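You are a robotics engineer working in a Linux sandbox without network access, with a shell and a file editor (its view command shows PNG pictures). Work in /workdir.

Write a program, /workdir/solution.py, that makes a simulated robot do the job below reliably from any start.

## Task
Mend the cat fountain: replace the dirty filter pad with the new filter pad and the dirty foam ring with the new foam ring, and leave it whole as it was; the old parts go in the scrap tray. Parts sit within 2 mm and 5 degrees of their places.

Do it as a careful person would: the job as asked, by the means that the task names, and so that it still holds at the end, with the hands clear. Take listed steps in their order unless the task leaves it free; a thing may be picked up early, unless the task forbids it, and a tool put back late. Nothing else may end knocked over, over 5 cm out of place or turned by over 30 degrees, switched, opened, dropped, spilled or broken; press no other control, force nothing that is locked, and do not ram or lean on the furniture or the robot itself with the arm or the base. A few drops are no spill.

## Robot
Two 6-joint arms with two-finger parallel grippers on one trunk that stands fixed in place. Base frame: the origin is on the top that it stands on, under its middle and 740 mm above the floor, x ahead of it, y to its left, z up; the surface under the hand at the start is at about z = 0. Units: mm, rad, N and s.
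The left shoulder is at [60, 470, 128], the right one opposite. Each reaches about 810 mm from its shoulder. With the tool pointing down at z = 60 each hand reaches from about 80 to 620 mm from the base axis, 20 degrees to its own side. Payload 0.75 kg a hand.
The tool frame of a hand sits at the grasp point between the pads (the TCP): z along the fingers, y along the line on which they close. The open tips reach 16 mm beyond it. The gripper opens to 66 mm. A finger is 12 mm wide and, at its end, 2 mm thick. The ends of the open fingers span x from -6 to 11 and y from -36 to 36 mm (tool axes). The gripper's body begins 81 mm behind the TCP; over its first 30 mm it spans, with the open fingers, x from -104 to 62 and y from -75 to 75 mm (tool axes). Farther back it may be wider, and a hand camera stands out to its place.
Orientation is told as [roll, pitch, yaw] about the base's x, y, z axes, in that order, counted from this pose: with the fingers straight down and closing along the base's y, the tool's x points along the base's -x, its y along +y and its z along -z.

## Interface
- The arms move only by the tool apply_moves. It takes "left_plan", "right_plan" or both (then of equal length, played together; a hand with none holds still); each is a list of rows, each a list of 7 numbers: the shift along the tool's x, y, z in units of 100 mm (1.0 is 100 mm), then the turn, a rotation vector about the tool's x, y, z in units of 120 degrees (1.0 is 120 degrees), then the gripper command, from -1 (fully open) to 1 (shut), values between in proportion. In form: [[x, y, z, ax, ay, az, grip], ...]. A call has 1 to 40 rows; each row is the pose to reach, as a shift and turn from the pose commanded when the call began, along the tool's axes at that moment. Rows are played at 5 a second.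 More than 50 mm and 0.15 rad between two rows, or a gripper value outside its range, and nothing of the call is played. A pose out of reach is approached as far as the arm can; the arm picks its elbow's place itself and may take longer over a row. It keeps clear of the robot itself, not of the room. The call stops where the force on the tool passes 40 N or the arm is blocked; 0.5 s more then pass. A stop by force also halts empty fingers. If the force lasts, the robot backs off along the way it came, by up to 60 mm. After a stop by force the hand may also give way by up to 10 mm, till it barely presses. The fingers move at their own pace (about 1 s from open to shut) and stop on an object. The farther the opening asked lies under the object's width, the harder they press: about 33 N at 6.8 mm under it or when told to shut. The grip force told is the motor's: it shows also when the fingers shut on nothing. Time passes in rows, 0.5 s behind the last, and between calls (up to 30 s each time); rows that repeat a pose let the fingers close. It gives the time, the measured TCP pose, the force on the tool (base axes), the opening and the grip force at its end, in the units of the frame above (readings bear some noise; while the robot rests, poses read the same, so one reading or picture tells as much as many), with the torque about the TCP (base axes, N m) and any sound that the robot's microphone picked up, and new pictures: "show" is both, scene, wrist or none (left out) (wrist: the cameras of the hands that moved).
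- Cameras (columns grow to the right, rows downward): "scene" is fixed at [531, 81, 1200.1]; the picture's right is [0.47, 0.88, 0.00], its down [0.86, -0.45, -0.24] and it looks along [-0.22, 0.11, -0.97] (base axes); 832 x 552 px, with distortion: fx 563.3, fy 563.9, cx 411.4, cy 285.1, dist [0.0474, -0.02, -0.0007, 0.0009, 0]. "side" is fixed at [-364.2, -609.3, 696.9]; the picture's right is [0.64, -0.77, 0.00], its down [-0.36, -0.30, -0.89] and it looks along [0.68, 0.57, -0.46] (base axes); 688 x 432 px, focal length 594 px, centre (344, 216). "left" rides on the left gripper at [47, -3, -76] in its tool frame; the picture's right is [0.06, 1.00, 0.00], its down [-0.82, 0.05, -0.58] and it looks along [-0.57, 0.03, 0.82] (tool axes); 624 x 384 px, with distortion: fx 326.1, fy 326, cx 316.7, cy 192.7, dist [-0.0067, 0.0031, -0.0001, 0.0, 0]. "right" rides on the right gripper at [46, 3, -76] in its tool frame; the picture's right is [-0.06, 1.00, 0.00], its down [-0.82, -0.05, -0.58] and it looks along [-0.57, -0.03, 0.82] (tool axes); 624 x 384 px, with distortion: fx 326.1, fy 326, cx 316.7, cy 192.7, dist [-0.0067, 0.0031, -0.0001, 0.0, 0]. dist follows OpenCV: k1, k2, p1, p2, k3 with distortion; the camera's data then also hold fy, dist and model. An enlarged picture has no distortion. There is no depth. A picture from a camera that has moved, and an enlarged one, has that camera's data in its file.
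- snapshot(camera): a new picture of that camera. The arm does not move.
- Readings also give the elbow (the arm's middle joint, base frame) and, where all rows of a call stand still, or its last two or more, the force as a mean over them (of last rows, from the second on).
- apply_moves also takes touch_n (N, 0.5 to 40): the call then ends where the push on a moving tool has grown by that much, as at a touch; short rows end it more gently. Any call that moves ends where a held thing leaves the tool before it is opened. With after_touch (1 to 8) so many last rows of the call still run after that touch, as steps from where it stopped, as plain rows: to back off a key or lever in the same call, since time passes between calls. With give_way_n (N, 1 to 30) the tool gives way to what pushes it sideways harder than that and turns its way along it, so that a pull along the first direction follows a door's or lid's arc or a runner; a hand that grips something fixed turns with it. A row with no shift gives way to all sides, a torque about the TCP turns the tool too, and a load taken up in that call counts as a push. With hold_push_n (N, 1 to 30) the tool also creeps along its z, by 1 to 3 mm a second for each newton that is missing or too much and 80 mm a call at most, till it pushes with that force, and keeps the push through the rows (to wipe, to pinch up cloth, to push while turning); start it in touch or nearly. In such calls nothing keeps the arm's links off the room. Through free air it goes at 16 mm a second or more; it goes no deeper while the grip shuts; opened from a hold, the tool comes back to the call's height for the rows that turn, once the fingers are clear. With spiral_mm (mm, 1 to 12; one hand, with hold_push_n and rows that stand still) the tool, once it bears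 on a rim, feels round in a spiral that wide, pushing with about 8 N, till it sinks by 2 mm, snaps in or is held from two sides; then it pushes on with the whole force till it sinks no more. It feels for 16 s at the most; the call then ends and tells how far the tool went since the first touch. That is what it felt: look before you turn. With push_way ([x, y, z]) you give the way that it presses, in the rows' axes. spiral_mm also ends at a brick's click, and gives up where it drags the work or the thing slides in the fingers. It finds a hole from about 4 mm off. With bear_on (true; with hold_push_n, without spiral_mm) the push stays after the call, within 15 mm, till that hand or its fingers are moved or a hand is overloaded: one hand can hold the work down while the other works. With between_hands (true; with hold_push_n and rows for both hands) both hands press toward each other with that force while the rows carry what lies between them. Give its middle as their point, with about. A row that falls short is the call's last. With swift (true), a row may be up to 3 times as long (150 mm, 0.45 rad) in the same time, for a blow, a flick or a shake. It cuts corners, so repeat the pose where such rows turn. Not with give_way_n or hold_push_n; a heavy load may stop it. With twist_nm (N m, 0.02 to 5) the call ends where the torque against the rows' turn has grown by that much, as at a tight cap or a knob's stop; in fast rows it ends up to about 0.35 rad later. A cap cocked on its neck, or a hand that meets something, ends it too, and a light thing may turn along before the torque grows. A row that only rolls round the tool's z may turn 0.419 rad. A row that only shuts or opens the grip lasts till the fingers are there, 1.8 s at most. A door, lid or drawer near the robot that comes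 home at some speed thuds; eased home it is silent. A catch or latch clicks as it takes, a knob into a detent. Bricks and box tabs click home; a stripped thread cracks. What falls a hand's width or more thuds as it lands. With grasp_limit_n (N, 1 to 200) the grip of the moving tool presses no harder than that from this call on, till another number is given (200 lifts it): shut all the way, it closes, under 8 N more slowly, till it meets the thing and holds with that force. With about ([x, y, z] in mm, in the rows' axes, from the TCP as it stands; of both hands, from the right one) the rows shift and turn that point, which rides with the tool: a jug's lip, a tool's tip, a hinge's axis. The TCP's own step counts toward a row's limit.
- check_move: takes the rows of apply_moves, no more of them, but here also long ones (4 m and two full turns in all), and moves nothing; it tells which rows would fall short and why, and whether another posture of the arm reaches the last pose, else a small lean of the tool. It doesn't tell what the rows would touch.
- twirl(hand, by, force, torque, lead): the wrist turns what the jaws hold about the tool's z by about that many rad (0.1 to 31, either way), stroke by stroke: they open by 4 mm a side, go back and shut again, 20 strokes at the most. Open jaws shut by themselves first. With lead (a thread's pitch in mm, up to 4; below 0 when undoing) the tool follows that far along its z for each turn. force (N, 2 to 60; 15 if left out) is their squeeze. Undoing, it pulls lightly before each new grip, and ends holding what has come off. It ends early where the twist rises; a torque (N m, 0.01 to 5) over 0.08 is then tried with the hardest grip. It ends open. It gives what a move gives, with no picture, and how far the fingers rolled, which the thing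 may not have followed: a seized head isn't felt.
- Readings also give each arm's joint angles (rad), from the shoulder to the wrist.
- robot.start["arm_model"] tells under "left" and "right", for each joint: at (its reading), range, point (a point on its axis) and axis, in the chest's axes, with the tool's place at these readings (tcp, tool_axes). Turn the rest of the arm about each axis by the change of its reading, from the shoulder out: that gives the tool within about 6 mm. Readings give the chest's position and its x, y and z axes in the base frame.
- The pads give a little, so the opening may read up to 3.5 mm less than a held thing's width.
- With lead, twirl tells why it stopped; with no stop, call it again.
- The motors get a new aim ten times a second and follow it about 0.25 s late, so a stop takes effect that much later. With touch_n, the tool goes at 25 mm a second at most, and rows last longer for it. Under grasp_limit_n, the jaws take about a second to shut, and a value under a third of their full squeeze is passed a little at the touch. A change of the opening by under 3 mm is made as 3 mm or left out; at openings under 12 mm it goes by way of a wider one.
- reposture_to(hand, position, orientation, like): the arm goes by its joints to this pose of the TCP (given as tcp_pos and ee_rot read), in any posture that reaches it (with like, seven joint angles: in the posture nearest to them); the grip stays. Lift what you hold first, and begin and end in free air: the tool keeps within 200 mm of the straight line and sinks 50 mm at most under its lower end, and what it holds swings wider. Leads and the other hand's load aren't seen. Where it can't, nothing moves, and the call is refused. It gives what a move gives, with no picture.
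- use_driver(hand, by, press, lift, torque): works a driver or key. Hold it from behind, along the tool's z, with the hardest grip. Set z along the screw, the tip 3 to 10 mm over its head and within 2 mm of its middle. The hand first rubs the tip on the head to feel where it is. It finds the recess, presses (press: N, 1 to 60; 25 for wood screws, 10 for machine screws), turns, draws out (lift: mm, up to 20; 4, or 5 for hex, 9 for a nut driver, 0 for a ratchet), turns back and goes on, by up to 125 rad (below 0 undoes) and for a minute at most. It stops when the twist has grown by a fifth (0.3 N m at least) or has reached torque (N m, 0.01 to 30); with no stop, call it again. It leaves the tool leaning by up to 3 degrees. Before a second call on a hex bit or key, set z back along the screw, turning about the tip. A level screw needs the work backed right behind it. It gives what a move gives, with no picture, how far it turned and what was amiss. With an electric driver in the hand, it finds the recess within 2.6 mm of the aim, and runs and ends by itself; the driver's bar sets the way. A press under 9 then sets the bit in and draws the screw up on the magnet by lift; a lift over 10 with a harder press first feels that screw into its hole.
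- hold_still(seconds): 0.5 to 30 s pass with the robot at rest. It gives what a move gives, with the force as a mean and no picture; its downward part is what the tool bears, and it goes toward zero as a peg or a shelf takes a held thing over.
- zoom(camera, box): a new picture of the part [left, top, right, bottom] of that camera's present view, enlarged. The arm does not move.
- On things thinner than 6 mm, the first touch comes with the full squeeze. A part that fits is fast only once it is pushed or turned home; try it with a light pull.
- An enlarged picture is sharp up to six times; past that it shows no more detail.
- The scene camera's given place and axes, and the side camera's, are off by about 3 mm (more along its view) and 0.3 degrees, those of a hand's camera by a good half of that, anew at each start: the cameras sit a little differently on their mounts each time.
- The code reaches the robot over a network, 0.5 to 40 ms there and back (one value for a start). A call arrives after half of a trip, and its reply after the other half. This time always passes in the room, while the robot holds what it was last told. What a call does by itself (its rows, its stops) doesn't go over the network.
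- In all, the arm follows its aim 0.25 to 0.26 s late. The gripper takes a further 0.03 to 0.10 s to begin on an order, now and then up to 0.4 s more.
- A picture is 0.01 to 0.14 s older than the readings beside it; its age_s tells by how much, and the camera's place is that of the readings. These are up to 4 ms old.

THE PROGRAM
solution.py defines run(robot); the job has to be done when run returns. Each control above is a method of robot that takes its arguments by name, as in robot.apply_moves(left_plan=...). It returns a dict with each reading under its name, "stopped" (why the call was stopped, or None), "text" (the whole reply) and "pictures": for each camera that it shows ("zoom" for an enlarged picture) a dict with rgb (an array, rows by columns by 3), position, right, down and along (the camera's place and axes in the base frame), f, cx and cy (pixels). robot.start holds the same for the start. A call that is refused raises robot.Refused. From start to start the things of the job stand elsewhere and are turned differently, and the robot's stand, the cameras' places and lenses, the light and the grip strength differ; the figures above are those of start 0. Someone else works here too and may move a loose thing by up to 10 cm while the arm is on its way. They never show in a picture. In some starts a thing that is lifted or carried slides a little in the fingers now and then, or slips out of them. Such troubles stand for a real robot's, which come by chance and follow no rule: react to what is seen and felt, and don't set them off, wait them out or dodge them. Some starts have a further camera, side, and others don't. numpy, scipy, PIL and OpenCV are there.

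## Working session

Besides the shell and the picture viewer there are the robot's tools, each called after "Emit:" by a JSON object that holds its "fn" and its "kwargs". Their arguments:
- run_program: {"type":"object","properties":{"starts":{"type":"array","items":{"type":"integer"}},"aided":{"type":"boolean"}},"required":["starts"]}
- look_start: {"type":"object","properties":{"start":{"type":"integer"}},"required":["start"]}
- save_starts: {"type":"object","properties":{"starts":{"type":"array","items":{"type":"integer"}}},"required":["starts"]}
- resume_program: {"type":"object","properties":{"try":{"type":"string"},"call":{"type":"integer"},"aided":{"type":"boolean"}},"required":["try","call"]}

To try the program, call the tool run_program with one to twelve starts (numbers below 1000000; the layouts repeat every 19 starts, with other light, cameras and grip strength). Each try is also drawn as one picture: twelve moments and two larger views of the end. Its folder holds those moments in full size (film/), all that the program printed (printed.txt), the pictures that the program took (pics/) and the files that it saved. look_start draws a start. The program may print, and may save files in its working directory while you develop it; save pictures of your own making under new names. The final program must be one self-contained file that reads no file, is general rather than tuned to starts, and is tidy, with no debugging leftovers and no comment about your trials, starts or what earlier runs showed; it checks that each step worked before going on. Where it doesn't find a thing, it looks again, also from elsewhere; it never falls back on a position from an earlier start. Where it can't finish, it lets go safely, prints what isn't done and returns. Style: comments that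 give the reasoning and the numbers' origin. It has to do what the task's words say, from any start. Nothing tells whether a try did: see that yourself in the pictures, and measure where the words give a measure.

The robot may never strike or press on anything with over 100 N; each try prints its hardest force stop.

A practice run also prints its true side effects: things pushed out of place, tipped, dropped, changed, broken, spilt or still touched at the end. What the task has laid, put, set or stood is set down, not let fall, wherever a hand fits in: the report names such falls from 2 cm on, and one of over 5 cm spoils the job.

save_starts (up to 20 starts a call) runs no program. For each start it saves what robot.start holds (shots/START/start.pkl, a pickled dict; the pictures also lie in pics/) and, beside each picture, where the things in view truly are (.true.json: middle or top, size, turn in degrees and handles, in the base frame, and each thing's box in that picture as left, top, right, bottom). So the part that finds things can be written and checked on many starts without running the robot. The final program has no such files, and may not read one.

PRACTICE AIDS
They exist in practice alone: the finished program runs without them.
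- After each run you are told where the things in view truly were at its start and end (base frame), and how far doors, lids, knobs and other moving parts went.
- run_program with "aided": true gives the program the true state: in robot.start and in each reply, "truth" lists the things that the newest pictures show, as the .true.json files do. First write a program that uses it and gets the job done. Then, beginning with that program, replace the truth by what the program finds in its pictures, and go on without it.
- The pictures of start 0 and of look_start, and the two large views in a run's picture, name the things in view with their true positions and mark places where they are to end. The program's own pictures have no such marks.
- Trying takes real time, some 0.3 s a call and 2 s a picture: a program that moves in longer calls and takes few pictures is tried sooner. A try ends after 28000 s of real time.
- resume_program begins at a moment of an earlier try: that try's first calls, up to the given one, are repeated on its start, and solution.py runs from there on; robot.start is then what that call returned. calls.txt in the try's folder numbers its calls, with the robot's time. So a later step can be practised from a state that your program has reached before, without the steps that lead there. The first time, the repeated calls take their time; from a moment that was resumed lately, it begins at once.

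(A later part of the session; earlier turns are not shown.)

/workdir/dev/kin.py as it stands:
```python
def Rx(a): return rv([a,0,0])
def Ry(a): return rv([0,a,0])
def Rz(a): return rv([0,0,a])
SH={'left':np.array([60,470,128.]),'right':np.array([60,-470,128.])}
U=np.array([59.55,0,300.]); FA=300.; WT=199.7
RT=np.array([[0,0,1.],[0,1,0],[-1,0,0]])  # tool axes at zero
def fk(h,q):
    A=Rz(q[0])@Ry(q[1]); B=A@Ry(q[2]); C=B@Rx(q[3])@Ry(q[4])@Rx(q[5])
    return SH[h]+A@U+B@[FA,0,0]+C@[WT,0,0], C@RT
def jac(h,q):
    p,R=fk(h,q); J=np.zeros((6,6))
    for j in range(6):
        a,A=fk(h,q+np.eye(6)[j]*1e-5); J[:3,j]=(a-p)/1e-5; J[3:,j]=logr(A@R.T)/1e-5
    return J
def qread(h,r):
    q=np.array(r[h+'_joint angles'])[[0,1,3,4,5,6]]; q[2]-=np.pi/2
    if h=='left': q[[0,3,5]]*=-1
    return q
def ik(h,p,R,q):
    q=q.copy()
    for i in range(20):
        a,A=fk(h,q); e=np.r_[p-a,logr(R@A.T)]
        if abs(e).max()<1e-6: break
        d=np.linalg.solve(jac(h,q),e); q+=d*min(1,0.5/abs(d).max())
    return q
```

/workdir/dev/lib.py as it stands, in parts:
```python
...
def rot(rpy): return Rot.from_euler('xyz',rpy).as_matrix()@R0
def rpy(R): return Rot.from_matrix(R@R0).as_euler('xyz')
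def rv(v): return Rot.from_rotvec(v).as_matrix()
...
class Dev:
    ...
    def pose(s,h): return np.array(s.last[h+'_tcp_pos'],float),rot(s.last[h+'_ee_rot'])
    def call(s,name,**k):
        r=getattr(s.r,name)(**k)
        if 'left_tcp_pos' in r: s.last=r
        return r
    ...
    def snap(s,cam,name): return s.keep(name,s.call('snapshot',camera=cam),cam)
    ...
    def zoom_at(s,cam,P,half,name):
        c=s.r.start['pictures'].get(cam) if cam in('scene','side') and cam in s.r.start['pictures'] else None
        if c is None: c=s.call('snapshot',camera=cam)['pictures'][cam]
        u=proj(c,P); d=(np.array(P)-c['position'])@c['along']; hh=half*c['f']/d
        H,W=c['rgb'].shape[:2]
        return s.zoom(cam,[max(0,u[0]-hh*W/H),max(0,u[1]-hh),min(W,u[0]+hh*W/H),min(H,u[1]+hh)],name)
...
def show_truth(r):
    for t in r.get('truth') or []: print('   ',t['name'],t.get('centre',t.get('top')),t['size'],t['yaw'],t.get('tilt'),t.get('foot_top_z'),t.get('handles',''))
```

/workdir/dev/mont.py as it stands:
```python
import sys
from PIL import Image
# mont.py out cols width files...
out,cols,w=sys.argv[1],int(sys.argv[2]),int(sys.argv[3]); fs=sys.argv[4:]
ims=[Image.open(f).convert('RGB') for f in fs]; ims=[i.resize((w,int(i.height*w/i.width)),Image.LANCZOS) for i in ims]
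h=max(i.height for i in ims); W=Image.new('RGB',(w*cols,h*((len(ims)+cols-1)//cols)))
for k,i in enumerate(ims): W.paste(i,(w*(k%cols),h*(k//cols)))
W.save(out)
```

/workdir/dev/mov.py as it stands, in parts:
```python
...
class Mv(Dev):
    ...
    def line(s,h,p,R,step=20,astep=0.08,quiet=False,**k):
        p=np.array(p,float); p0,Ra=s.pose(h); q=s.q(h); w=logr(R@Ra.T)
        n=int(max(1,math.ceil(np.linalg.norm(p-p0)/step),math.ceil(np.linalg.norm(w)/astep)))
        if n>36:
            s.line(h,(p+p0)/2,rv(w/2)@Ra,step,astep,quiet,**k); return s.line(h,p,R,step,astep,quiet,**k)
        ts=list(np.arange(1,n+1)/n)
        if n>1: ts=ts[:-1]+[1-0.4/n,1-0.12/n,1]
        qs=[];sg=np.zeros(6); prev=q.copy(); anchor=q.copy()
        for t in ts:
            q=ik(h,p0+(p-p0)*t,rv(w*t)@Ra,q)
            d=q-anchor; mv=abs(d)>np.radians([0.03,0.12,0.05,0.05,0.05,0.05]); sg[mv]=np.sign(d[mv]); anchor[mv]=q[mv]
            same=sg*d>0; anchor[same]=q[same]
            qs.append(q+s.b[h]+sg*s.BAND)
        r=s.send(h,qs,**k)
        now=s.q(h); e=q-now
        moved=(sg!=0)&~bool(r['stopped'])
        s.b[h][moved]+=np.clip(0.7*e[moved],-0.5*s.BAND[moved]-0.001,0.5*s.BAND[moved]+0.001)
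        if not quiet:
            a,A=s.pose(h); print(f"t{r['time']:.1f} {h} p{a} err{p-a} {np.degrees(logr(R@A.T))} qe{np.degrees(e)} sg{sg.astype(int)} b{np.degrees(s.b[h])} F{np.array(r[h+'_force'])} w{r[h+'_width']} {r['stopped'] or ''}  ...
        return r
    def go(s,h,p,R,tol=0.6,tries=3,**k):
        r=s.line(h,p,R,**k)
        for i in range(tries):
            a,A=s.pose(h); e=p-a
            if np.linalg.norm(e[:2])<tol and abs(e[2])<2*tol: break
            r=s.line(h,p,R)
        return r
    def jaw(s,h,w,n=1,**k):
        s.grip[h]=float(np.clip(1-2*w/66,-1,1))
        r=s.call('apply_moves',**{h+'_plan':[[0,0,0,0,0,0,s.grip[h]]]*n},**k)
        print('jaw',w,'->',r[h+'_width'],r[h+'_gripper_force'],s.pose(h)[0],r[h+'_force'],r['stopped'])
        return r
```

Emit:
{"fn": "run_program", "kwargs": {"starts": [1], "aided": true}}

```text
start 1: the program ran to its end; ended at 24 s after 24 calls; force stops 0; side effects: cf flower is still touched; picture: runs/005_start1/film.png
truly, at the start (base frame, mm): cat fountain bowl middle [246.0, 139.0, 69.0], turned -74.0 degrees; foam ring middle [229.0, 302.0, 13.0], turned -84.0 degrees; filter pad middle [264.0, 505.0, 11.0], turned 73.0 degrees; steel dome middle [246.0, 139.0, 98.0], turned -74.0 degrees; flower spout middle [246.0, 139.0, 139.0], turned -74.0 degrees; scrap tray top [440.0, -120.0, 4.0], turned -90.0 degrees; leaflet middle [576.0, 281.0, 133.0], turned -96.0 degrees
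truly, at the end (base frame, mm): cat fountain bowl middle [246.0, 139.0, 69.0], turned -74.0 degrees; foam ring middle [229.0, 302.0, 13.0], turned -84.0 degrees; filter pad middle [264.0, 505.0, 11.0], turned 73.0 degrees; steel dome middle [246.0, 139.0, 98.0], turned -74.0 degrees; flower spout middle [246.0, 140.0, 185.0], turned -73.0 degrees; scrap tray top [440.0, -120.0, 4.0], turned -90.0 degrees; scrap tray middle [440.0, -120.0, 15.0], turned -90.0 degrees; leaflet middle [576.0, 281.0, 133.0], turned -96.0 degrees
t5.6 right p[215.2 -62.4 145.3] err[0.8 1.4 4.7] [ 0.72  0.19 -0.32] qe[-0.12 -0.29 -0.33  0.56  0.07 -0.04] sg[ 1  1 -1  1 -1 -1] b[ 0.  -0.7  0.   0.   0.   0. ] F[-4.5 -7.9  0. ] w66.1  
t10.0 left p[242.5 142.4 229.2] err[ 0.3 -0.1  0.8] [-0.18  0.2  -0.33] qe[ 0.18  0.01 -0.16 -0.27  0.09  0.5 ] sg[-1  1 -1 -1 -1  1] b[ 0.  -0.5  0.   0.   0.   0. ] F[-3.6  7.7 -1.7] w66.1  
t11.7 left p[242.4 142.  180.1] err[ 0.4  0.3 -0.1] [-0.34  0.15 -0.21] qe[ 0.24 -0.16  0.22 -0.31 -0.29  0.5 ] sg[ 1  1  1 -1 -1  1] b[ 0.   -0.61  0.    0.    0.    0.  ] F[ 0.2 -0.9  5.5] w66.1  
t13.2 left p[242.8 142.4 155.7] err[ 0.  -0.1 -0.7] [-0.34  0.15 -0.21] qe[ 0.16 -0.1   0.27 -0.32 -0.4   0.44] sg[ 1  1  1 -1 -1  1] b[ 0.   -0.67  0.    0.    0.    0.  ] F[ 1.  -1.1  5.5] w66.1  
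jaw 0 -> 52.8 15.5 [243.7 142.6 154.1] [2.6, -4.3, 11.9] None
t16.9 left p[243.7 143.2 158.5] err[-0.9 -0.9  1.5] [-0.45  0.12 -0.1 ] qe[-0.01 -0.21 -0.02 -0.34 -0.11  0.16] sg[ 0 -1 -1 -1  1  1] b[-0.01 -0.82  0.    0.    0.    0.  ] F[ 2.8 -1.6 -6.7] w52.8  
t18.5 left p[243.5 143.4 165. ] err[-0.7 -1.1  0. ] [-0.21  0.31 -0.1 ] qe[ 0.02  0.09 -0.11 -0.38 -0.01  0.2 ] sg[ 0 -1 -1 -1  1  1] b[ 0.01 -0.76  0.    0.    0.    0.  ] F[ 1.7 -0.4 -7.8] w52.8  
t19.8 left p[242.8 143.9 168.8] err[ 0.  -1.6  1.2] [-0.56  0.09 -0.1 ] qe[ 0.07 -0.07 -0.13 -0.36 -0.24  0.23] sg[ 0  0 -1 -1  1  1] b[ 0.05 -0.81  0.    0.    0.    0.  ] F[-2.   3.2 -5.1] w52.8  
t21.5 left p[242.9 143.9 180. ] err[-0.1 -1.6  0. ] [-0.49  0.23 -0.1 ] qe[ 0.1   0.05 -0.06 -0.45 -0.31  0.27] sg[ 1 -1 -1 -1  1  1] b[ 0.05 -0.78  0.    0.    0.    0.  ] F[-0.3 -1.5 -6.7] w52.8  
t23.9 left p[243.4 144.2 199.9] err[-0.6 -1.9  0.1] [-0.6  0.2 -0.1] qe[ 0.03 -0.02  0.02 -0.47 -0.42  0.16] sg[ 1 -1 -1 -1  1  1] b[ 0.05 -0.79  0.    0.    0.    0.  ] F[ 0.4 -0.9 -6.5] w52.8  
    cat fountain bowl [246.0, 139.0, 69.0] [170.0, 170.0, 138.0] -74.0 0 [0.0, 138.0] 
    foam ring [229.0, 302.0, 13.0] [51.0, 51.0, 26.0] -84.0 0 [0.0, 26.0] 
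    filter pad [264.0, 505.0, 11.0] [138.0, 138.0, 21.0] 73.0 0 [0.0, 21.0] 
    steel dome [246.0, 139.0, 98.0] [170.0, 170.0, 48.0] -74.0 0 [74.0, 122.0] 
    flower spout [246.0, 141.0, 184.0] [54.0, 54.0, 33.0] -73.0 1 [168.0, 201.0] 
    scrap tray [440.0, -120.0, 4.0] [244.0, 164.0] -90.0 None None 
    scrap tray [440.0, -120.0, 15.0] [250.0, 170.0, 30.0] -90.0 0 [0.0, 30.0] 
    leaflet [576.0, 281.0, 133.0] [420.0, 193.0, 265.0] -96.0 0 [0.0, 265.0]
```

```bash
cd /workdir/runs/005_start1; python3 ../../dev/mont.py /tmp/a.png 3 624 c.png d.png e.png rd.png re.png se.png; tail -5 calls.txt
```

```text
20 23.9 s snapshot
21 23.9 s snapshot
22 24.1 s snapshot
23 24.1 s zoom
24 24.3 s zoom
```

View /tmp/a.png

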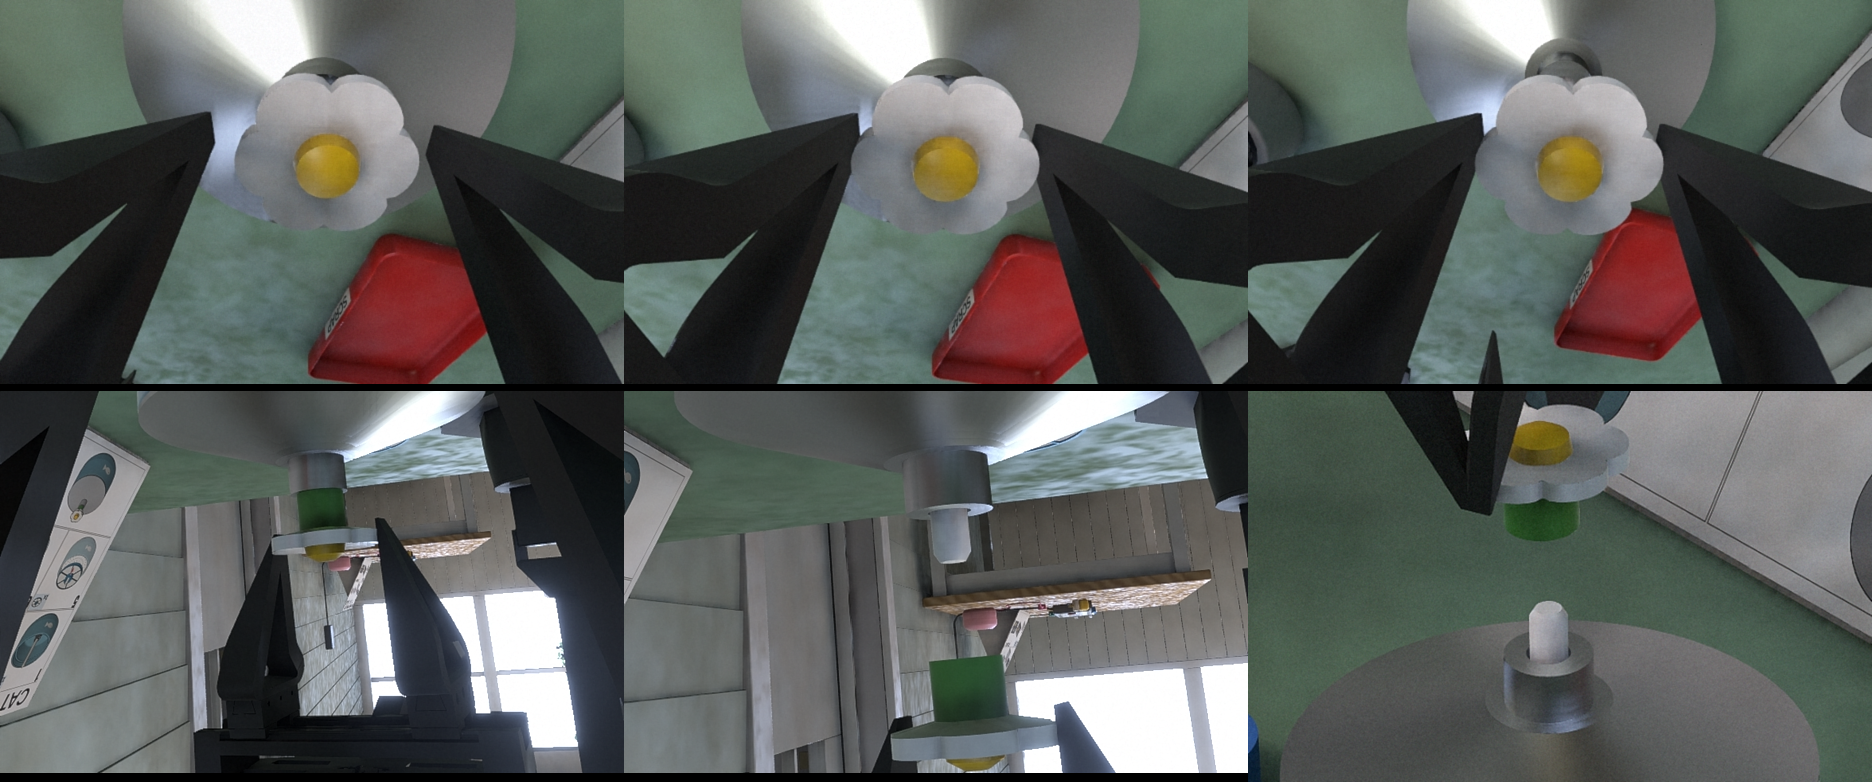

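```bash
cd /workdir; cat > dev/e3.py <<'E'
def run(robot):
    d=Mv(robot); h='left'
    F=np.array([246,139,0.])
    R=rot(np.radians([0,0,-74]))
    Rc=rv(np.radians([-1.5,-0.6,0]))@R
    A=np.array([242.8,142.3,0])
    d.go('right',F+[-30,-200,150],rot([0,-0.75,math.pi/2*0.9]),tries=0)
    def views(n):
        d.go(h,A+[-11,39,250],Rc,tries=0); r=d.snap(h,n+'_l'); d.zoom_at(h,F+[0,0,70],110,n+'_lz')
        d.zoom_at('right',F+[0,0,100],50,n+'_r'); d.zoom_at('side',F+[0,0,80],80,n+'_s')
        show_truth(d.call('snapshot',camera='side'))
    def take(n,z,zup,w=66,f=15):
        d.jaw(h,w); d.go(h,A+[0,0,190],Rc,tries=1); d.go(h,A+[0,0,z],Rc,step=8); d.snap(h,n+'_g0')
        d.jaw(h,0,grasp_limit_n=f); d.snap(h,n+'_g1'); d.zoom_at('side',F+[0,0,z],80,n+'_gs')
        d.line(h,A+[0,0,z+10],Rc,step=3); d.line(h,A+[0,0,zup],Rc,step=6)
        d.snap(h,n+'_up'); d.zoom_at('right',F+[0,0,zup-30],90,n+'_upr'); show_truth(d.call('snapshot',camera='side'))
    def put(n,P,z,zup):
        yaw=math.atan2(P[1]-470,P[0]-60); Rp=Rz(yaw-np.radians(-60))@Rc
        d.line(h,[*P,zup],Rp); d.go(h,[*P,z+15],Rp,tries=1)
        d.line(h,[*P,z-15],Rp,step=3,touch_n=4); d.snap(h,n+'_put')
        show_truth(d.call('snapshot',camera='scene'))
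        d.jaw(h,66); d.line(h,[*P,z+60],Rp,step=10); d.line(h,[*P,230],Rp)
    take('flower',155,200); put('flower',(400,330),32,200)
    views('v1')
    take('dome',122,215); put('dome',(230,700),48,215)
    views('v2')
E
cat dev/lib.py dev/kin.py dev/mov.py dev/e3.py > solution.py
```

```text
(no output)
```

Emit:
{"fn": "run_program", "kwargs": {"starts": [1], "aided": true}}

```text
start 1: the program ran to its end; ended at 81 s after 69 calls; force stops 0; side effects: none; picture: runs/006_start1/film.png
truly, at the start (base frame, mm): cat fountain bowl middle [246.0, 139.0, 69.0], turned -74.0 degrees; foam ring middle [229.0, 302.0, 13.0], turned -84.0 degrees; filter pad middle [264.0, 505.0, 11.0], turned 73.0 degrees; steel dome middle [246.0, 139.0, 98.0], turned -74.0 degrees; flower spout middle [246.0, 139.0, 139.0], turned -74.0 degrees; scrap tray top [440.0, -120.0, 4.0], turned -90.0 degrees; leaflet middle [576.0, 281.0, 133.0], turned -96.0 degrees
truly, at the end (base frame, mm): cat fountain bowl middle [246.0, 139.0, 69.0], turned -74.0 degrees; foam ring middle [229.0, 302.0, 13.0], turned -84.0 degrees; filter holder middle [246.0, 139.0, 81.0], turned -74.0 degrees; filter pad middle [264.0, 505.0, 11.0], turned 73.0 degrees; steel dome middle [234.0, 699.0, 24.0], turned 40.0 degrees; flower spout middle [391.0, 341.0, 19.0], turned -27.0 degrees; dirty filter pad middle [246.0, 139.0, 78.0], turned -74.0 degrees; scrap tray top [440.0, -120.0, 4.0], turned -90.0 degrees; scrap tray middle [440.0, -120.0, 15.0], turned -90.0 degrees; leaflet middle [576.0, 281.0, 133.0], turned -96.0 degrees
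95.   59.5] err[ -1.1   5.  -26.5] [ 1.47  0.55 -0.26] qe[-0.14  3.59  2.17  1.58 -6.63 -0.76] sg[-1  1  1  1 -1 -1] b[-0.07 -0.58  0.    0.    0.    0.  ] F[-0.9 -1.2 -4.6] w26.2 stopped in row 2 (left hand): the force on the tool changed by as much as was asked; the commanded pose now lies on the row's line, as far along as the tool got 
    cat fountain bowl [246.0, 139.0, 69.0] [170.0, 170.0, 138.0] -74.0 0 [0.0, 138.0] 
    foam ring [229.0, 302.0, 13.0] [51.0, 51.0, 26.0] -84.0 0 [0.0, 26.0] 
    filter holder [246.0, 139.0, 81.0] [155.0, 155.0, 34.0] -74.0 0 [64.0, 98.0] 
    filter pad [264.0, 505.0, 11.0] [138.0, 138.0, 21.0] 73.0 0 [0.0, 21.0] 
    steel dome [234.0, 698.0, 35.0] [170.0, 170.0, 48.0] 40.0 1 [9.0, 61.0] 
    flower spout [391.0, 341.0, 19.0] [54.0, 54.0, 33.0] -27.0 52 [-19.0, 57.0] 
    dirty filter pad [246.0, 139.0, 78.0] [138.0, 138.0, 21.0] -74.0 0 [67.0, 88.0] 
    scrap tray [440.0, -120.0, 4.0] [244.0, 164.0] -90.0 None None 
    scrap tray [440.0, -120.0, 15.0] [250.0, 170.0, 30.0] -90.0 0 [0.0, 30.0] 
jaw 66 -> 66.1 0.1 [231.1 695.2  59.7] [1.1, 0.0, -2.9] None
t72.1 left p[230.6 699.1 111.8] err[-0.6  0.9 -3.8] [-0.32  0.47  0.23] qe[ 0.07  0.73  0.03  0.21 -0.23 -0.24] sg[-1 -1 -1  1  1 -1] b[-0.07 -0.08  0.    0.    0.    0.  ] F[ 1.2  1.1 -6.6] w66.1  
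t74.3 left p[229.3 699.5 231.8] err[ 0.7  0.5 -1.8] [-0.05  0.32 -0.  ] qe[-0.22  0.31  0.05  0.23 -0.13 -0.22] sg[ 1 -1 -1  1  1 -1] b[-0.07  0.14  0.    0.    0.    0.  ] F[ 1.2 -0.4 -7. ] w66.1  
t80.4 left p[230.2 180.6 239.6] err[ 1.6  0.7 10.4] [-2.19 -0.08  0.08] qe[ 0.92 -1.15 -0.7  -1.05 -0.08  0.8 ] sg[-1  1 -1 -1  1  1] b[-0.07 -0.37  0.    0.    0.    0.  ] F[-4.1  9.1 -5.6] w66.1  
    cat fountain bowl [246.0, 139.0, 69.0] [170.0, 170.0, 138.0] -74.0 0 [0.0, 138.0] 
    foam ring [229.0, 302.0, 13.0] [51.0, 51.0, 26.0] -84.0 0 [0.0, 26.0] 
    filter holder [246.0, 139.0, 81.0] [155.0, 155.0, 34.0] -74.0 0 [64.0, 98.0] 
    filter pad [264.0, 505.0, 11.0] [138.0, 138.0, 21.0] 73.0 0 [0.0, 21.0] 
    steel dome [234.0, 699.0, 24.0] [170.0, 170.0, 48.0] 40.0 0 [0.0, 48.0] 
    flower spout [391.0, 341.0, 19.0] [54.0, 54.0, 33.0] -27.0 52 [-19.0, 57.0] 
    dirty filter pad [246.0, 139.0, 78.0] [138.0, 138.0, 21.0] -74.0 0 [67.0, 88.0] 
    scrap tray [440.0, -120.0, 4.0] [244.0, 164.0] -90.0 None None 
    scrap tray [440.0, -120.0, 15.0] [250.0, 170.0, 30.0] -90.0 0 [0.0, 30.0] 
    leaflet [576.0, 281.0, 133.0] [420.0, 193.0, 265.0] -96.0 0 [0.0, 265.0]
```

```bash
cd /workdir/runs/006_start1; grep -v '^    ' printed.txt | cut -c1-200 | sed -n '6,28p'; python3 ../../dev/mont.py /tmp/a.png 3 624 v1_l.png dome_g1.png dome_up.png dome_upr.png v2_l.png v2_s.png
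```

```text
t14.1 left p[243.7 143.  153.7] err[-0.9 -0.7  1.3] [-0.15  0.09  0.02] qe[-0.1  -0.08 -0.15 -0.15  0.15 -0.08] sg[-1  0  1 -1 -1 -1] b[ 0.02 -0.68  0.    0.    0.    0.  ] F[ 4.9 -6.2  2.6] w66.1  
t14.8 left p[242.4 143.7 153.7] err[ 0.4 -1.4  1.3] [-0.41 -0.05  0.02] qe[ 0.03 -0.04 -0.2  -0.16 -0.14  0.05] sg[-1  0 -1 -1  1 -1] b[ 0.04 -0.71  0.    0.    0.    0.  ] F[-1.5  3.9 -4.4] w66.1  
t15.6 left p[243.  143.5 154.3] err[-0.2 -1.2  0.7] [-0.41 -0.05 -0.09] qe[-0.03 -0.1  -0.01 -0.16 -0.27  0.1 ] sg[ 1  0 -1 -1 -1  0] b[ 0.02 -0.78  0.    0.    0.    0.  ] F[-2.4  3.1 -3.1] w66.1  
jaw 0 -> 52.8 15.7 [244.1 142.3 154.8] [2.7, -5.3, 0.3] None
t19.3 left p[243.4 143.4 163.6] err[-0.6 -1.1  1.4] [-0.08  0.46 -0.05] qe[ 0.08  0.17 -0.49 -0.46  0.48  0.21] sg[-1 -1 -1 -1  1  1] b[ 0.02 -0.66  0.    0.    0.    0.  ] F[ 3.1 -3.2 -7.8] w52.8  
t21.7 left p[243.2 144.  198.3] err[-0.4 -1.7  1.7] [-0.49  0.23 -0.04] qe[ 0.05  0.01 -0.33 -0.44  0.01  0.13] sg[ 1 -1 -1 -1  1  1] b[ 0.02 -0.65  0.    0.    0.    0.  ] F[ 0.3 -0.8 -6. ] w52.8  
t25.6 left p[398.5 329.6 200.4] err[ 1.5  0.4 -0.4] [-0.04 -0.33  0.23] qe[ 0.1   0.03  0.05  0.09 -0.4  -0.14] sg[ 1  1 -1 -1  1  1] b[ 0.02 -0.63  0.    0.    0.    0.  ] F[-10.    3.5  -4.9] w52.8 
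t28.1 left p[400.6 329.8  49. ] err[-0.6  0.2 -2. ] [ 0.04 -0.03  0.12] qe[-0.03  0.1   0.31  0.06 -0.43 -0.18] sg[ 1  1  1  0 -1  0] b[-0.01 -0.56  0.    0.    0.    0.  ] F[ 1.6 -0.8  5.6] w52.8  
t28.9 left p[399.7 329.9  48. ] err[ 0.3  0.1 -1. ] [-0.06 -0.17  0.12] qe[ 0.03  0.04  0.17  0.01 -0.39 -0.09] sg[-1  0  1  1 -1 -1] b[ 0.01 -0.53  0.    0.    0.    0.  ] F[ 5.9 -1.4  2.1] w52.8  
t30.3 left p[397.1 331.1  42.8] err[  2.9  -1.1 -25.8] [-0.32 -0.9   0.12] qe[-0.01  2.93  1.74  0.03 -5.63 -0.13] sg[ 0  1  1  0 -1 -1] b[ 0.   -0.53  0.    0.    0.    0.  ] F[-4.1  2.4 -3. ] w52.8 
jaw 66 -> 65.7 0.0 [397.1 331.1  42.9] [-0.9, 1.0, -1.0] None
t33.8 left p[399.3 329.9  94.3] err[ 0.7  0.1 -2.3] [ 0.13 -0.1   0.12] qe[-0.03  0.26  0.13  0.18 -0.44 -0.23] sg[ 0 -1 -1  1  1 -1] b[-0.02 -0.34  0.    0.    0.    0.  ] F[ 0.3 -1.  -6.8] w65.7  
t36.1 left p[399.5 329.9 231.7] err[ 0.5  0.1 -1.7] [ 0.2  -0.01  0.23] qe[-0.06  0.12  0.17  0.19 -0.23 -0.29] sg[-1 -1 -1  1  1 -1] b[-0.02 -0.26  0.    0.    0.    0.  ] F[ 1.3 -0.6 -6.5] w65.7  
t39.5 left p[232.1 181.5 250.6] err[-0.3 -0.2 -0.6] [-0.43  0.66 -0.22] qe[ 0.42 -0.03  0.14 -0.81 -0.15  0.59] sg[-1  1 -1  1  1 -1] b[-0.02 -0.28  0.    0.    0.    0.  ] F[-3.5  8.1 -6.4] w65.7  
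jaw 66 -> 65.7 0.0 [232.1 181.3 250.8] [-3.6, 7.6, -5.0] None
t42.7 left p[242.9 142.5 191.9] err[-0.1 -0.2 -1.9] [-0.38  0.68 -0.11] qe[ 0.39  0.06  0.28 -0.79 -0.35  0.59] sg[-1  1  1 -1 -1 -1] b[-0.02 -0.23  0.    0.    0.    0.  ] F[-0.6  1.   4.1] w65.7  
t43.4 left p[243.1 142.4 191.6] err[-0.3 -0.1 -1.6] [-0.26  0.47 -0.1 ] qe[ 0.24  0.03  0.27 -0.55 -0.3   0.41] sg[ 1  0  1 -1 -1  1] b[ 0.11 -0.21  0.    0.    0.    0.  ] F[-0.5 -1.3  1.9] w65.7  
t46.2 left p[244.7 142.9 123.7] err[-1.9 -0.6 -1.7] [-0.18  0.61  0.01] qe[ 0.03  0.12  0.18 -0.67 -0.16  0.25] sg[ 1  1  1 -1 -1  1] b[ 0.11 -0.13  0.    0.    0.    0.  ] F[-0.4  0.4  4.6] w65.7  
t46.9 left p[244.8 142.8 122.1] err[-2.  -0.5 -0.1] [-0.34  0.57  0.01] qe[ 0.05 -0.1   0.16 -0.71 -0.08  0.28] sg[ 1  1  1 -1 -1  1] b[ 0.11 -0.2   0.    0.    0.    0.  ] F[-1.6  2.4  2.1] w65.7  
t47.6 left p[244.4 142.7 122.1] err[-1.6 -0.4 -0.1] [-0.34  0.33 -0.1 ] qe[-0.   -0.15  0.22 -0.49 -0.2   0.26] sg[ 1  0  1 -1 -1  1] b[ 0.11 -0.31  0.    0.    0.    0.  ] F[-0.6 -1.1  0.3] w65.7  
t48.4 left p[244.6 143.1 122.1] err[-1.8 -0.8 -0.1] [-0.36  0.2  -0.1 ] qe[-0.11 -0.16  0.23 -0.38 -0.29  0.11] sg[ 0 -1  1 -1 -1  1] b[ 0.03 -0.42  0.    0.    0.    0.  ] F[ 2.9 -5.3 -1.8] w65.7  
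jaw 0 -> 26.2 16.4 [244.3 143.4 122.6] [2.6, -3.1, 0.4] None
t53.3 left p[243.5 143.3 130.1] err[-0.7 -1.   1.9] [-1.09  0.47 -0.05] qe[ 0.34 -0.46  0.23 -1.   -0.49  0.69] sg[-1 -1 -1 -1  1  1] b[ 0.03 -0.74  0.    0.    0.    0.  ] F[ 1.5  0.  -9.1] w26.2  
```

View /tmp/a.png

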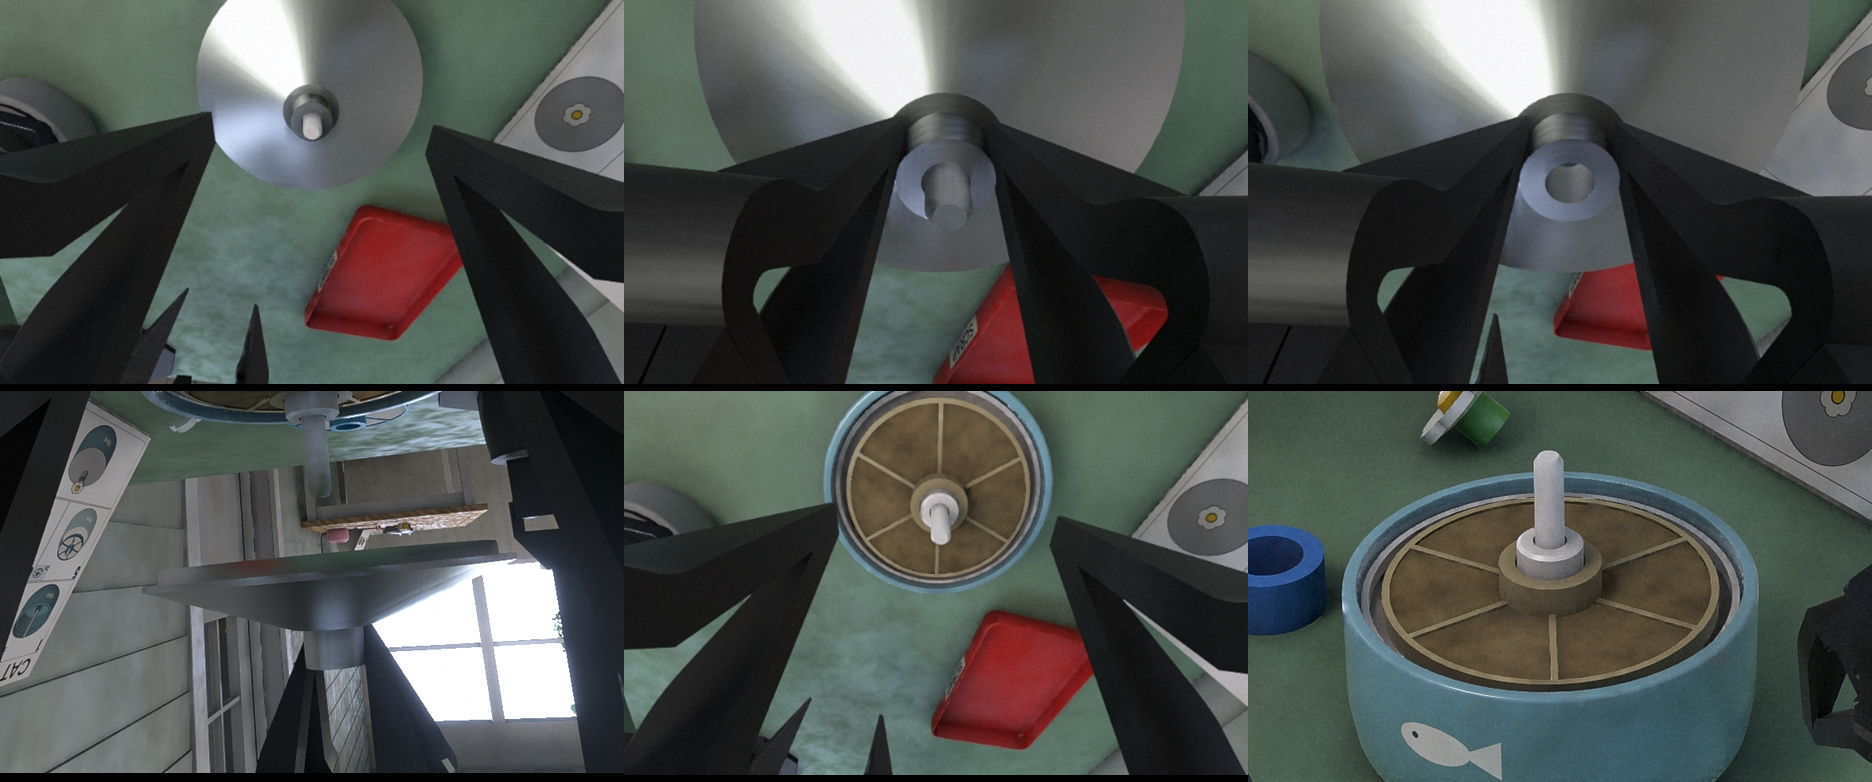

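```bash
cd /workdir; sed -i "s/moved=(sg!=0)&~bool(r\['stopped'\])/moved=(sg!=0)\&(not r['stopped'])/" dev/mov.py; python3 - <<'E'
s=open('/workdir/dev/e3.py').read()
s=s.replace("""        d.line(h,[*P,z-15],Rp,step=3,touch_n=4); d.snap(h,n+'_put')
        show_truth(d.call('snapshot',camera='scene'))
""","""        for dz in (10,6,3,0,-3,-6): d.line(h,[*P,z+dz],Rp,step=3)
        d.snap(h,n+'_put')
""")
s=s.replace("    views('v2')\n","""    views('v2')
    take('pad',92,200); put('pad',(430,590),25,200)
    views('v3')
    take('holder',96,200); put('holder',(60,235),32,200)
    views('v4')
""")
s=s.replace("        show_truth(d.call('snapshot',camera='side'))\n    def take","        show_truth(d.call('snapshot',camera='scene'))\n    def take").replace("; show_truth(d.call('snapshot',camera='side'))","")
open('/workdir/dev/e3.py','w').write(s)
E
cat dev/lib.py dev/kin.py dev/mov.py dev/e3.py > solution.py
```

```text
(no output)
```

Emit:
{"fn": "run_program", "kwargs": {"starts": [1], "aided": true}}

```text
start 1: the program ran to its end; ended at 188 s after 146 calls; force stops 0; side effects: none; picture: runs/007_start1/film.png
truly, at the start (base frame, mm): cat fountain bowl middle [246.0, 139.0, 69.0], turned -74.0 degrees; foam ring middle [229.0, 302.0, 13.0], turned -84.0 degrees; filter pad middle [264.0, 505.0, 11.0], turned 73.0 degrees; steel dome middle [246.0, 139.0, 98.0], turned -74.0 degrees; flower spout middle [246.0, 139.0, 139.0], turned -74.0 degrees; scrap tray top [440.0, -120.0, 4.0], turned -90.0 degrees; leaflet middle [576.0, 281.0, 133.0], turned -96.0 degrees
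truly, at the end (base frame, mm): cat fountain bowl middle [246.0, 139.0, 69.0], turned -74.0 degrees; foam ring middle [229.0, 302.0, 13.0], turned -84.0 degrees; pump cage middle [246.0, 139.0, 37.0], turned -74.0 degrees; filter holder middle [60.0, 228.0, 17.0], turned -102.0 degrees; filter pad middle [264.0, 505.0, 11.0], turned 73.0 degrees; steel dome middle [244.0, 689.0, 24.0], turned 44.0 degrees; flower spout middle [406.0, 326.0, 17.0], turned -36.0 degrees; dirty filter pad middle [435.0, 590.0, 11.0], turned 5.0 degrees; scrap tray top [440.0, -120.0, 4.0], turned -90.0 degrees; scrap tray middle [440.0, -120.0, 15.0], turned -90.0 degrees; leaflet middle [576.0, 281.0, 133.0], turned -96.0 degrees
234.8  37.3] err[-0.3  0.2  0.7] [ 0.14  0.09 -0.13] qe[ 0.01 -0.06 -0.12 -0.13  0.32  0.22] sg[-1  1  1 -1 -1  1] b[ 0.12 -0.61 -0.08 -0.85 -0.15  0.63] F[-1.3 -1.4  4.1] w25.8  
t173.3 left p[ 60.3 234.6  35.5] err[-0.3  0.4 -0.5] [ 0.32  0.11 -0.13] qe[ 0.02  0.21 -0.09 -0.15  0.2   0.25] sg[ 0  1  1 -1 -1  1] b[ 0.12 -0.46 -0.15 -0.96 -0.01  0.74] F[-0.4 -0.5  5. ] w25.8  
t174.7 left p[ 60.3 235.   32.4] err[-0.3  0.  -0.4] [ 0.32  0.11 -0.13] qe[ 0.02  0.27 -0.18 -0.15  0.23  0.25] sg[ 0  1  1 -1 -1  1] b[ 0.12 -0.28 -0.27 -1.06  0.15  0.86] F[ 0.1 -0.6  5.6] w25.8  
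t176.0 left p[ 60.3 235.1  31.7] err[-0.3 -0.1 -2.7] [ 0.26 -0.12  0.11] qe[-0.18  0.64  0.03  0.17 -0.41 -0.4 ] sg[ 0  1  1 -1 -1  1] b[ 0.12  0.17 -0.25 -0.95 -0.01  0.74] F[ 0.2  7.2 19.1] w25.8  
t177.3 left p[ 60.5 233.2  28.2] err[-0.5  1.8 -2.2] [ 0.51 -0.06  0.16] qe[-0.18  0.37  0.18  0.11 -0.03 -0.41] sg[-1  1  1  1 -1 -1] b[-0.01  0.42 -0.12 -0.88 -0.04  0.63] F[ 0.9  3.2 21.2] w25.8  
jaw 66 -> 65.7 0.1 [ 60.4 233.2  28.3] [-1.1, 3.9, -1.4] None
t182.1 left p[ 58.3 236.6  88.8] err[ 1.7 -1.6  3.2] [-0.54 -0.03  0.22] qe[ 0.39 -0.4  -0.34  0.03  0.19  0.15] sg[-1 -1 -1  1  1 -1] b[ 0.12  0.14 -0.33 -0.86  0.1   0.73] F[ 1.  -1.2 -7.6] w65.7  
t184.6 left p[ 58.4 235.7 229.1] err[ 1.6 -0.7  0.9] [-0.21 -0.12  0.39] qe[ 0.29 -0.   -0.16  0.12 -0.04 -0.1 ] sg[ 1 -1 -1  1  1  0] b[ 0.25  0.14 -0.44 -0.77  0.07  0.73] F[-0.1 -1.7 -5.2] w65.7  
t187.6 left p[231.9 179.1 247.8] err[-0.1  2.2  2.2] [-0.24 -0.65  0.61] qe[-0.09 -0.7   0.37  0.45 -0.21 -0.68] sg[ 1  1 -1  1  1 -1] b[ 0.19 -0.35 -0.24 -0.67 -0.07  0.62] F[-5.5  7.5 -6.7] w65.7  
    cat fountain bowl [246.0, 139.0, 69.0] [170.0, 170.0, 138.0] -74.0 0 [0.0, 138.0] 
    foam ring [229.0, 302.0, 13.0] [51.0, 51.0, 26.0] -84.0 0 [0.0, 26.0] 
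    pump cage [246.0, 139.0, 37.0] [59.0, 59.0, 50.0] -74.0 0 [12.0, 63.0] 
    filter holder [60.0, 228.0, 17.0] [155.0, 155.0, 34.0] -102.0 0 [0.0, 34.0] 
    filter pad [264.0, 505.0, 11.0] [138.0, 138.0, 21.0] 73.0 0 [0.0, 21.0] 
    steel dome [244.0, 689.0, 24.0] [170.0, 170.0, 48.0] 44.0 0 [0.0, 48.0] 
    flower spout [406.0, 326.0, 17.0] [54.0, 54.0, 33.0] -36.0 0 [0.0, 33.0] 
    dirty filter pad [435.0, 590.0, 11.0] [138.0, 138.0, 21.0] 5.0 0 [0.0, 21.0] 
    scrap tray [440.0, -120.0, 4.0] [244.0, 164.0] -90.0 None None 
    scrap tray [440.0, -120.0, 15.0] [250.0, 170.0, 30.0] -90.0 0 [0.0, 30.0] 
    leaflet [576.0, 281.0, 133.0] [420.0, 193.0, 265.0] -96.0 0 [0.0, 265.0]
```

```bash
cd /workdir/runs/007_start1; python3 ../../dev/mont.py /tmp/a.png 3 624 pad_g1.png v3_l.png v3_s.png holder_g1.png holder_upr.png holder_up.png v4_l.png v4_lz.png v4_s.png; grep jaw printed.txt | cut -c1-100
```

```text
jaw 66 -> 66.1 0.0 [268.7 320.6 328.4] [0.3, -1.2, 1.8] None
jaw 0 -> 52.4 16.2 [244.2 143.6 154.3] [1.4, -4.6, 2.3] None
jaw 66 -> 65.7 0.1 [399.1 330.3  22.6] [1.3, -0.2, 5.0] None
jaw 66 -> 65.7 0.0 [232.4 181.4 249.2] [-3.4, 7.3, -6.7] None
jaw 0 -> 27.4 12.7 [243.5 142.7 122.7] [3.0, -2.6, -0.7] None
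jaw 66 -> 65.4 0.0 [231.3 700.   47.3] [-2.2, 1.2, 3.7] None
jaw 66 -> 65.7 0.1 [234.1 182.1 251.4] [-4.3, 7.7, -4.8] None
jaw 0 -> 39.5 12.3 [242.4 142.4  92.3] [0.5, -1.0, 2.1] None
jaw 66 -> 65.4 0.0 [432.4 589.5  24.6] [0.2, 0.2, -0.1] None
jaw 66 -> 65.4 0.1 [233.4 182.4 251. ] [-2.9, 5.7, -3.2] None
jaw 0 -> 26.2 12.8 [244.  142.8  96.2] [-1.1, 2.3, 0.2] None
jaw 66 -> 65.7 0.1 [ 60.4 233.2  28.3] [-1.1, 3.9, -1.4] None
```

View /tmp/a.png

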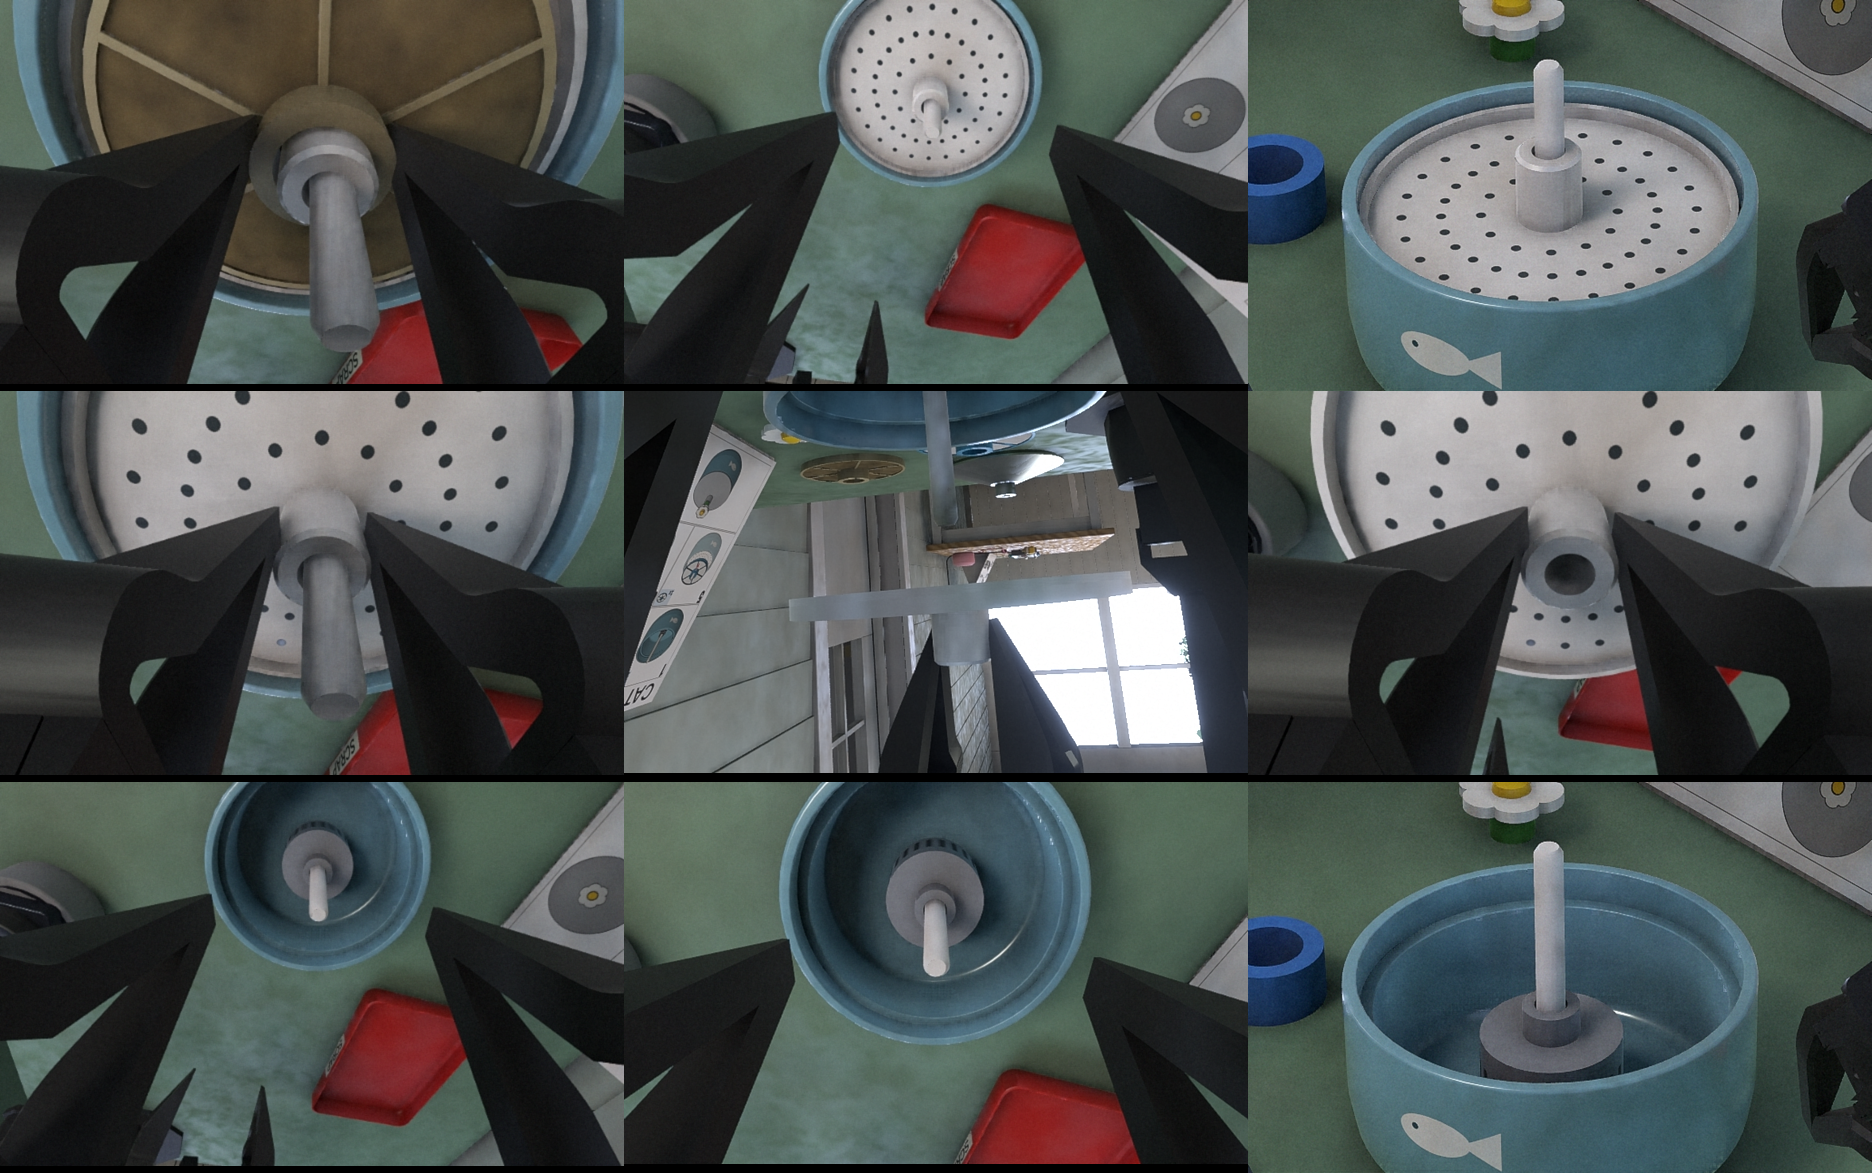

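```bash
cd /workdir; python3 - <<'E'
s=open('/workdir/dev/e3.py').read()
i=s.index("    take('flower'")
s=s[:i]+"""    p,Q=d.pose(h)
    r=d.call('reposture_to',hand=h,position=[232,180,250],orientation=[float(x) for x in rpy(Rc)],like=d.last['left_joint angles']); print(r['text'][:500])
    d.cmd[h]=(np.array([232,180,250.]),Rc)
    take('cage',70,220,w=45); put('cage',(340,420),57,220)
    views('v5')
    d.jaw(h,66); d.go(h,A+[0,0,100],Rc,step=8); d.snap(h,'r100')
    for z in (80,70,65,60,55,50,45):
        r=d.line(h,A+[0,0,z],Rc,step=3)
        if z in (70,60,50): d.snap(h,f'r{z}'); d.zoom_at('right',F+[0,0,130],50,f'rr{z}')
"""
s=s.replace("    d.go('right',F+[-30,-200,150],rot([0,-0.75,math.pi/2*0.9]),tries=0)\n","")
s=s.replace("c=s.r.start","c=s.r.start")
open('/workdir/dev/e4.py','w').write(s)
E
cat dev/lib.py dev/kin.py dev/mov.py dev/e4.py > solution.py; tail -3 runs/007_start1/calls.txt
```

```text
144 188.0 s zoom
145 188.2 s zoom
146 188.4 s snapshot
```

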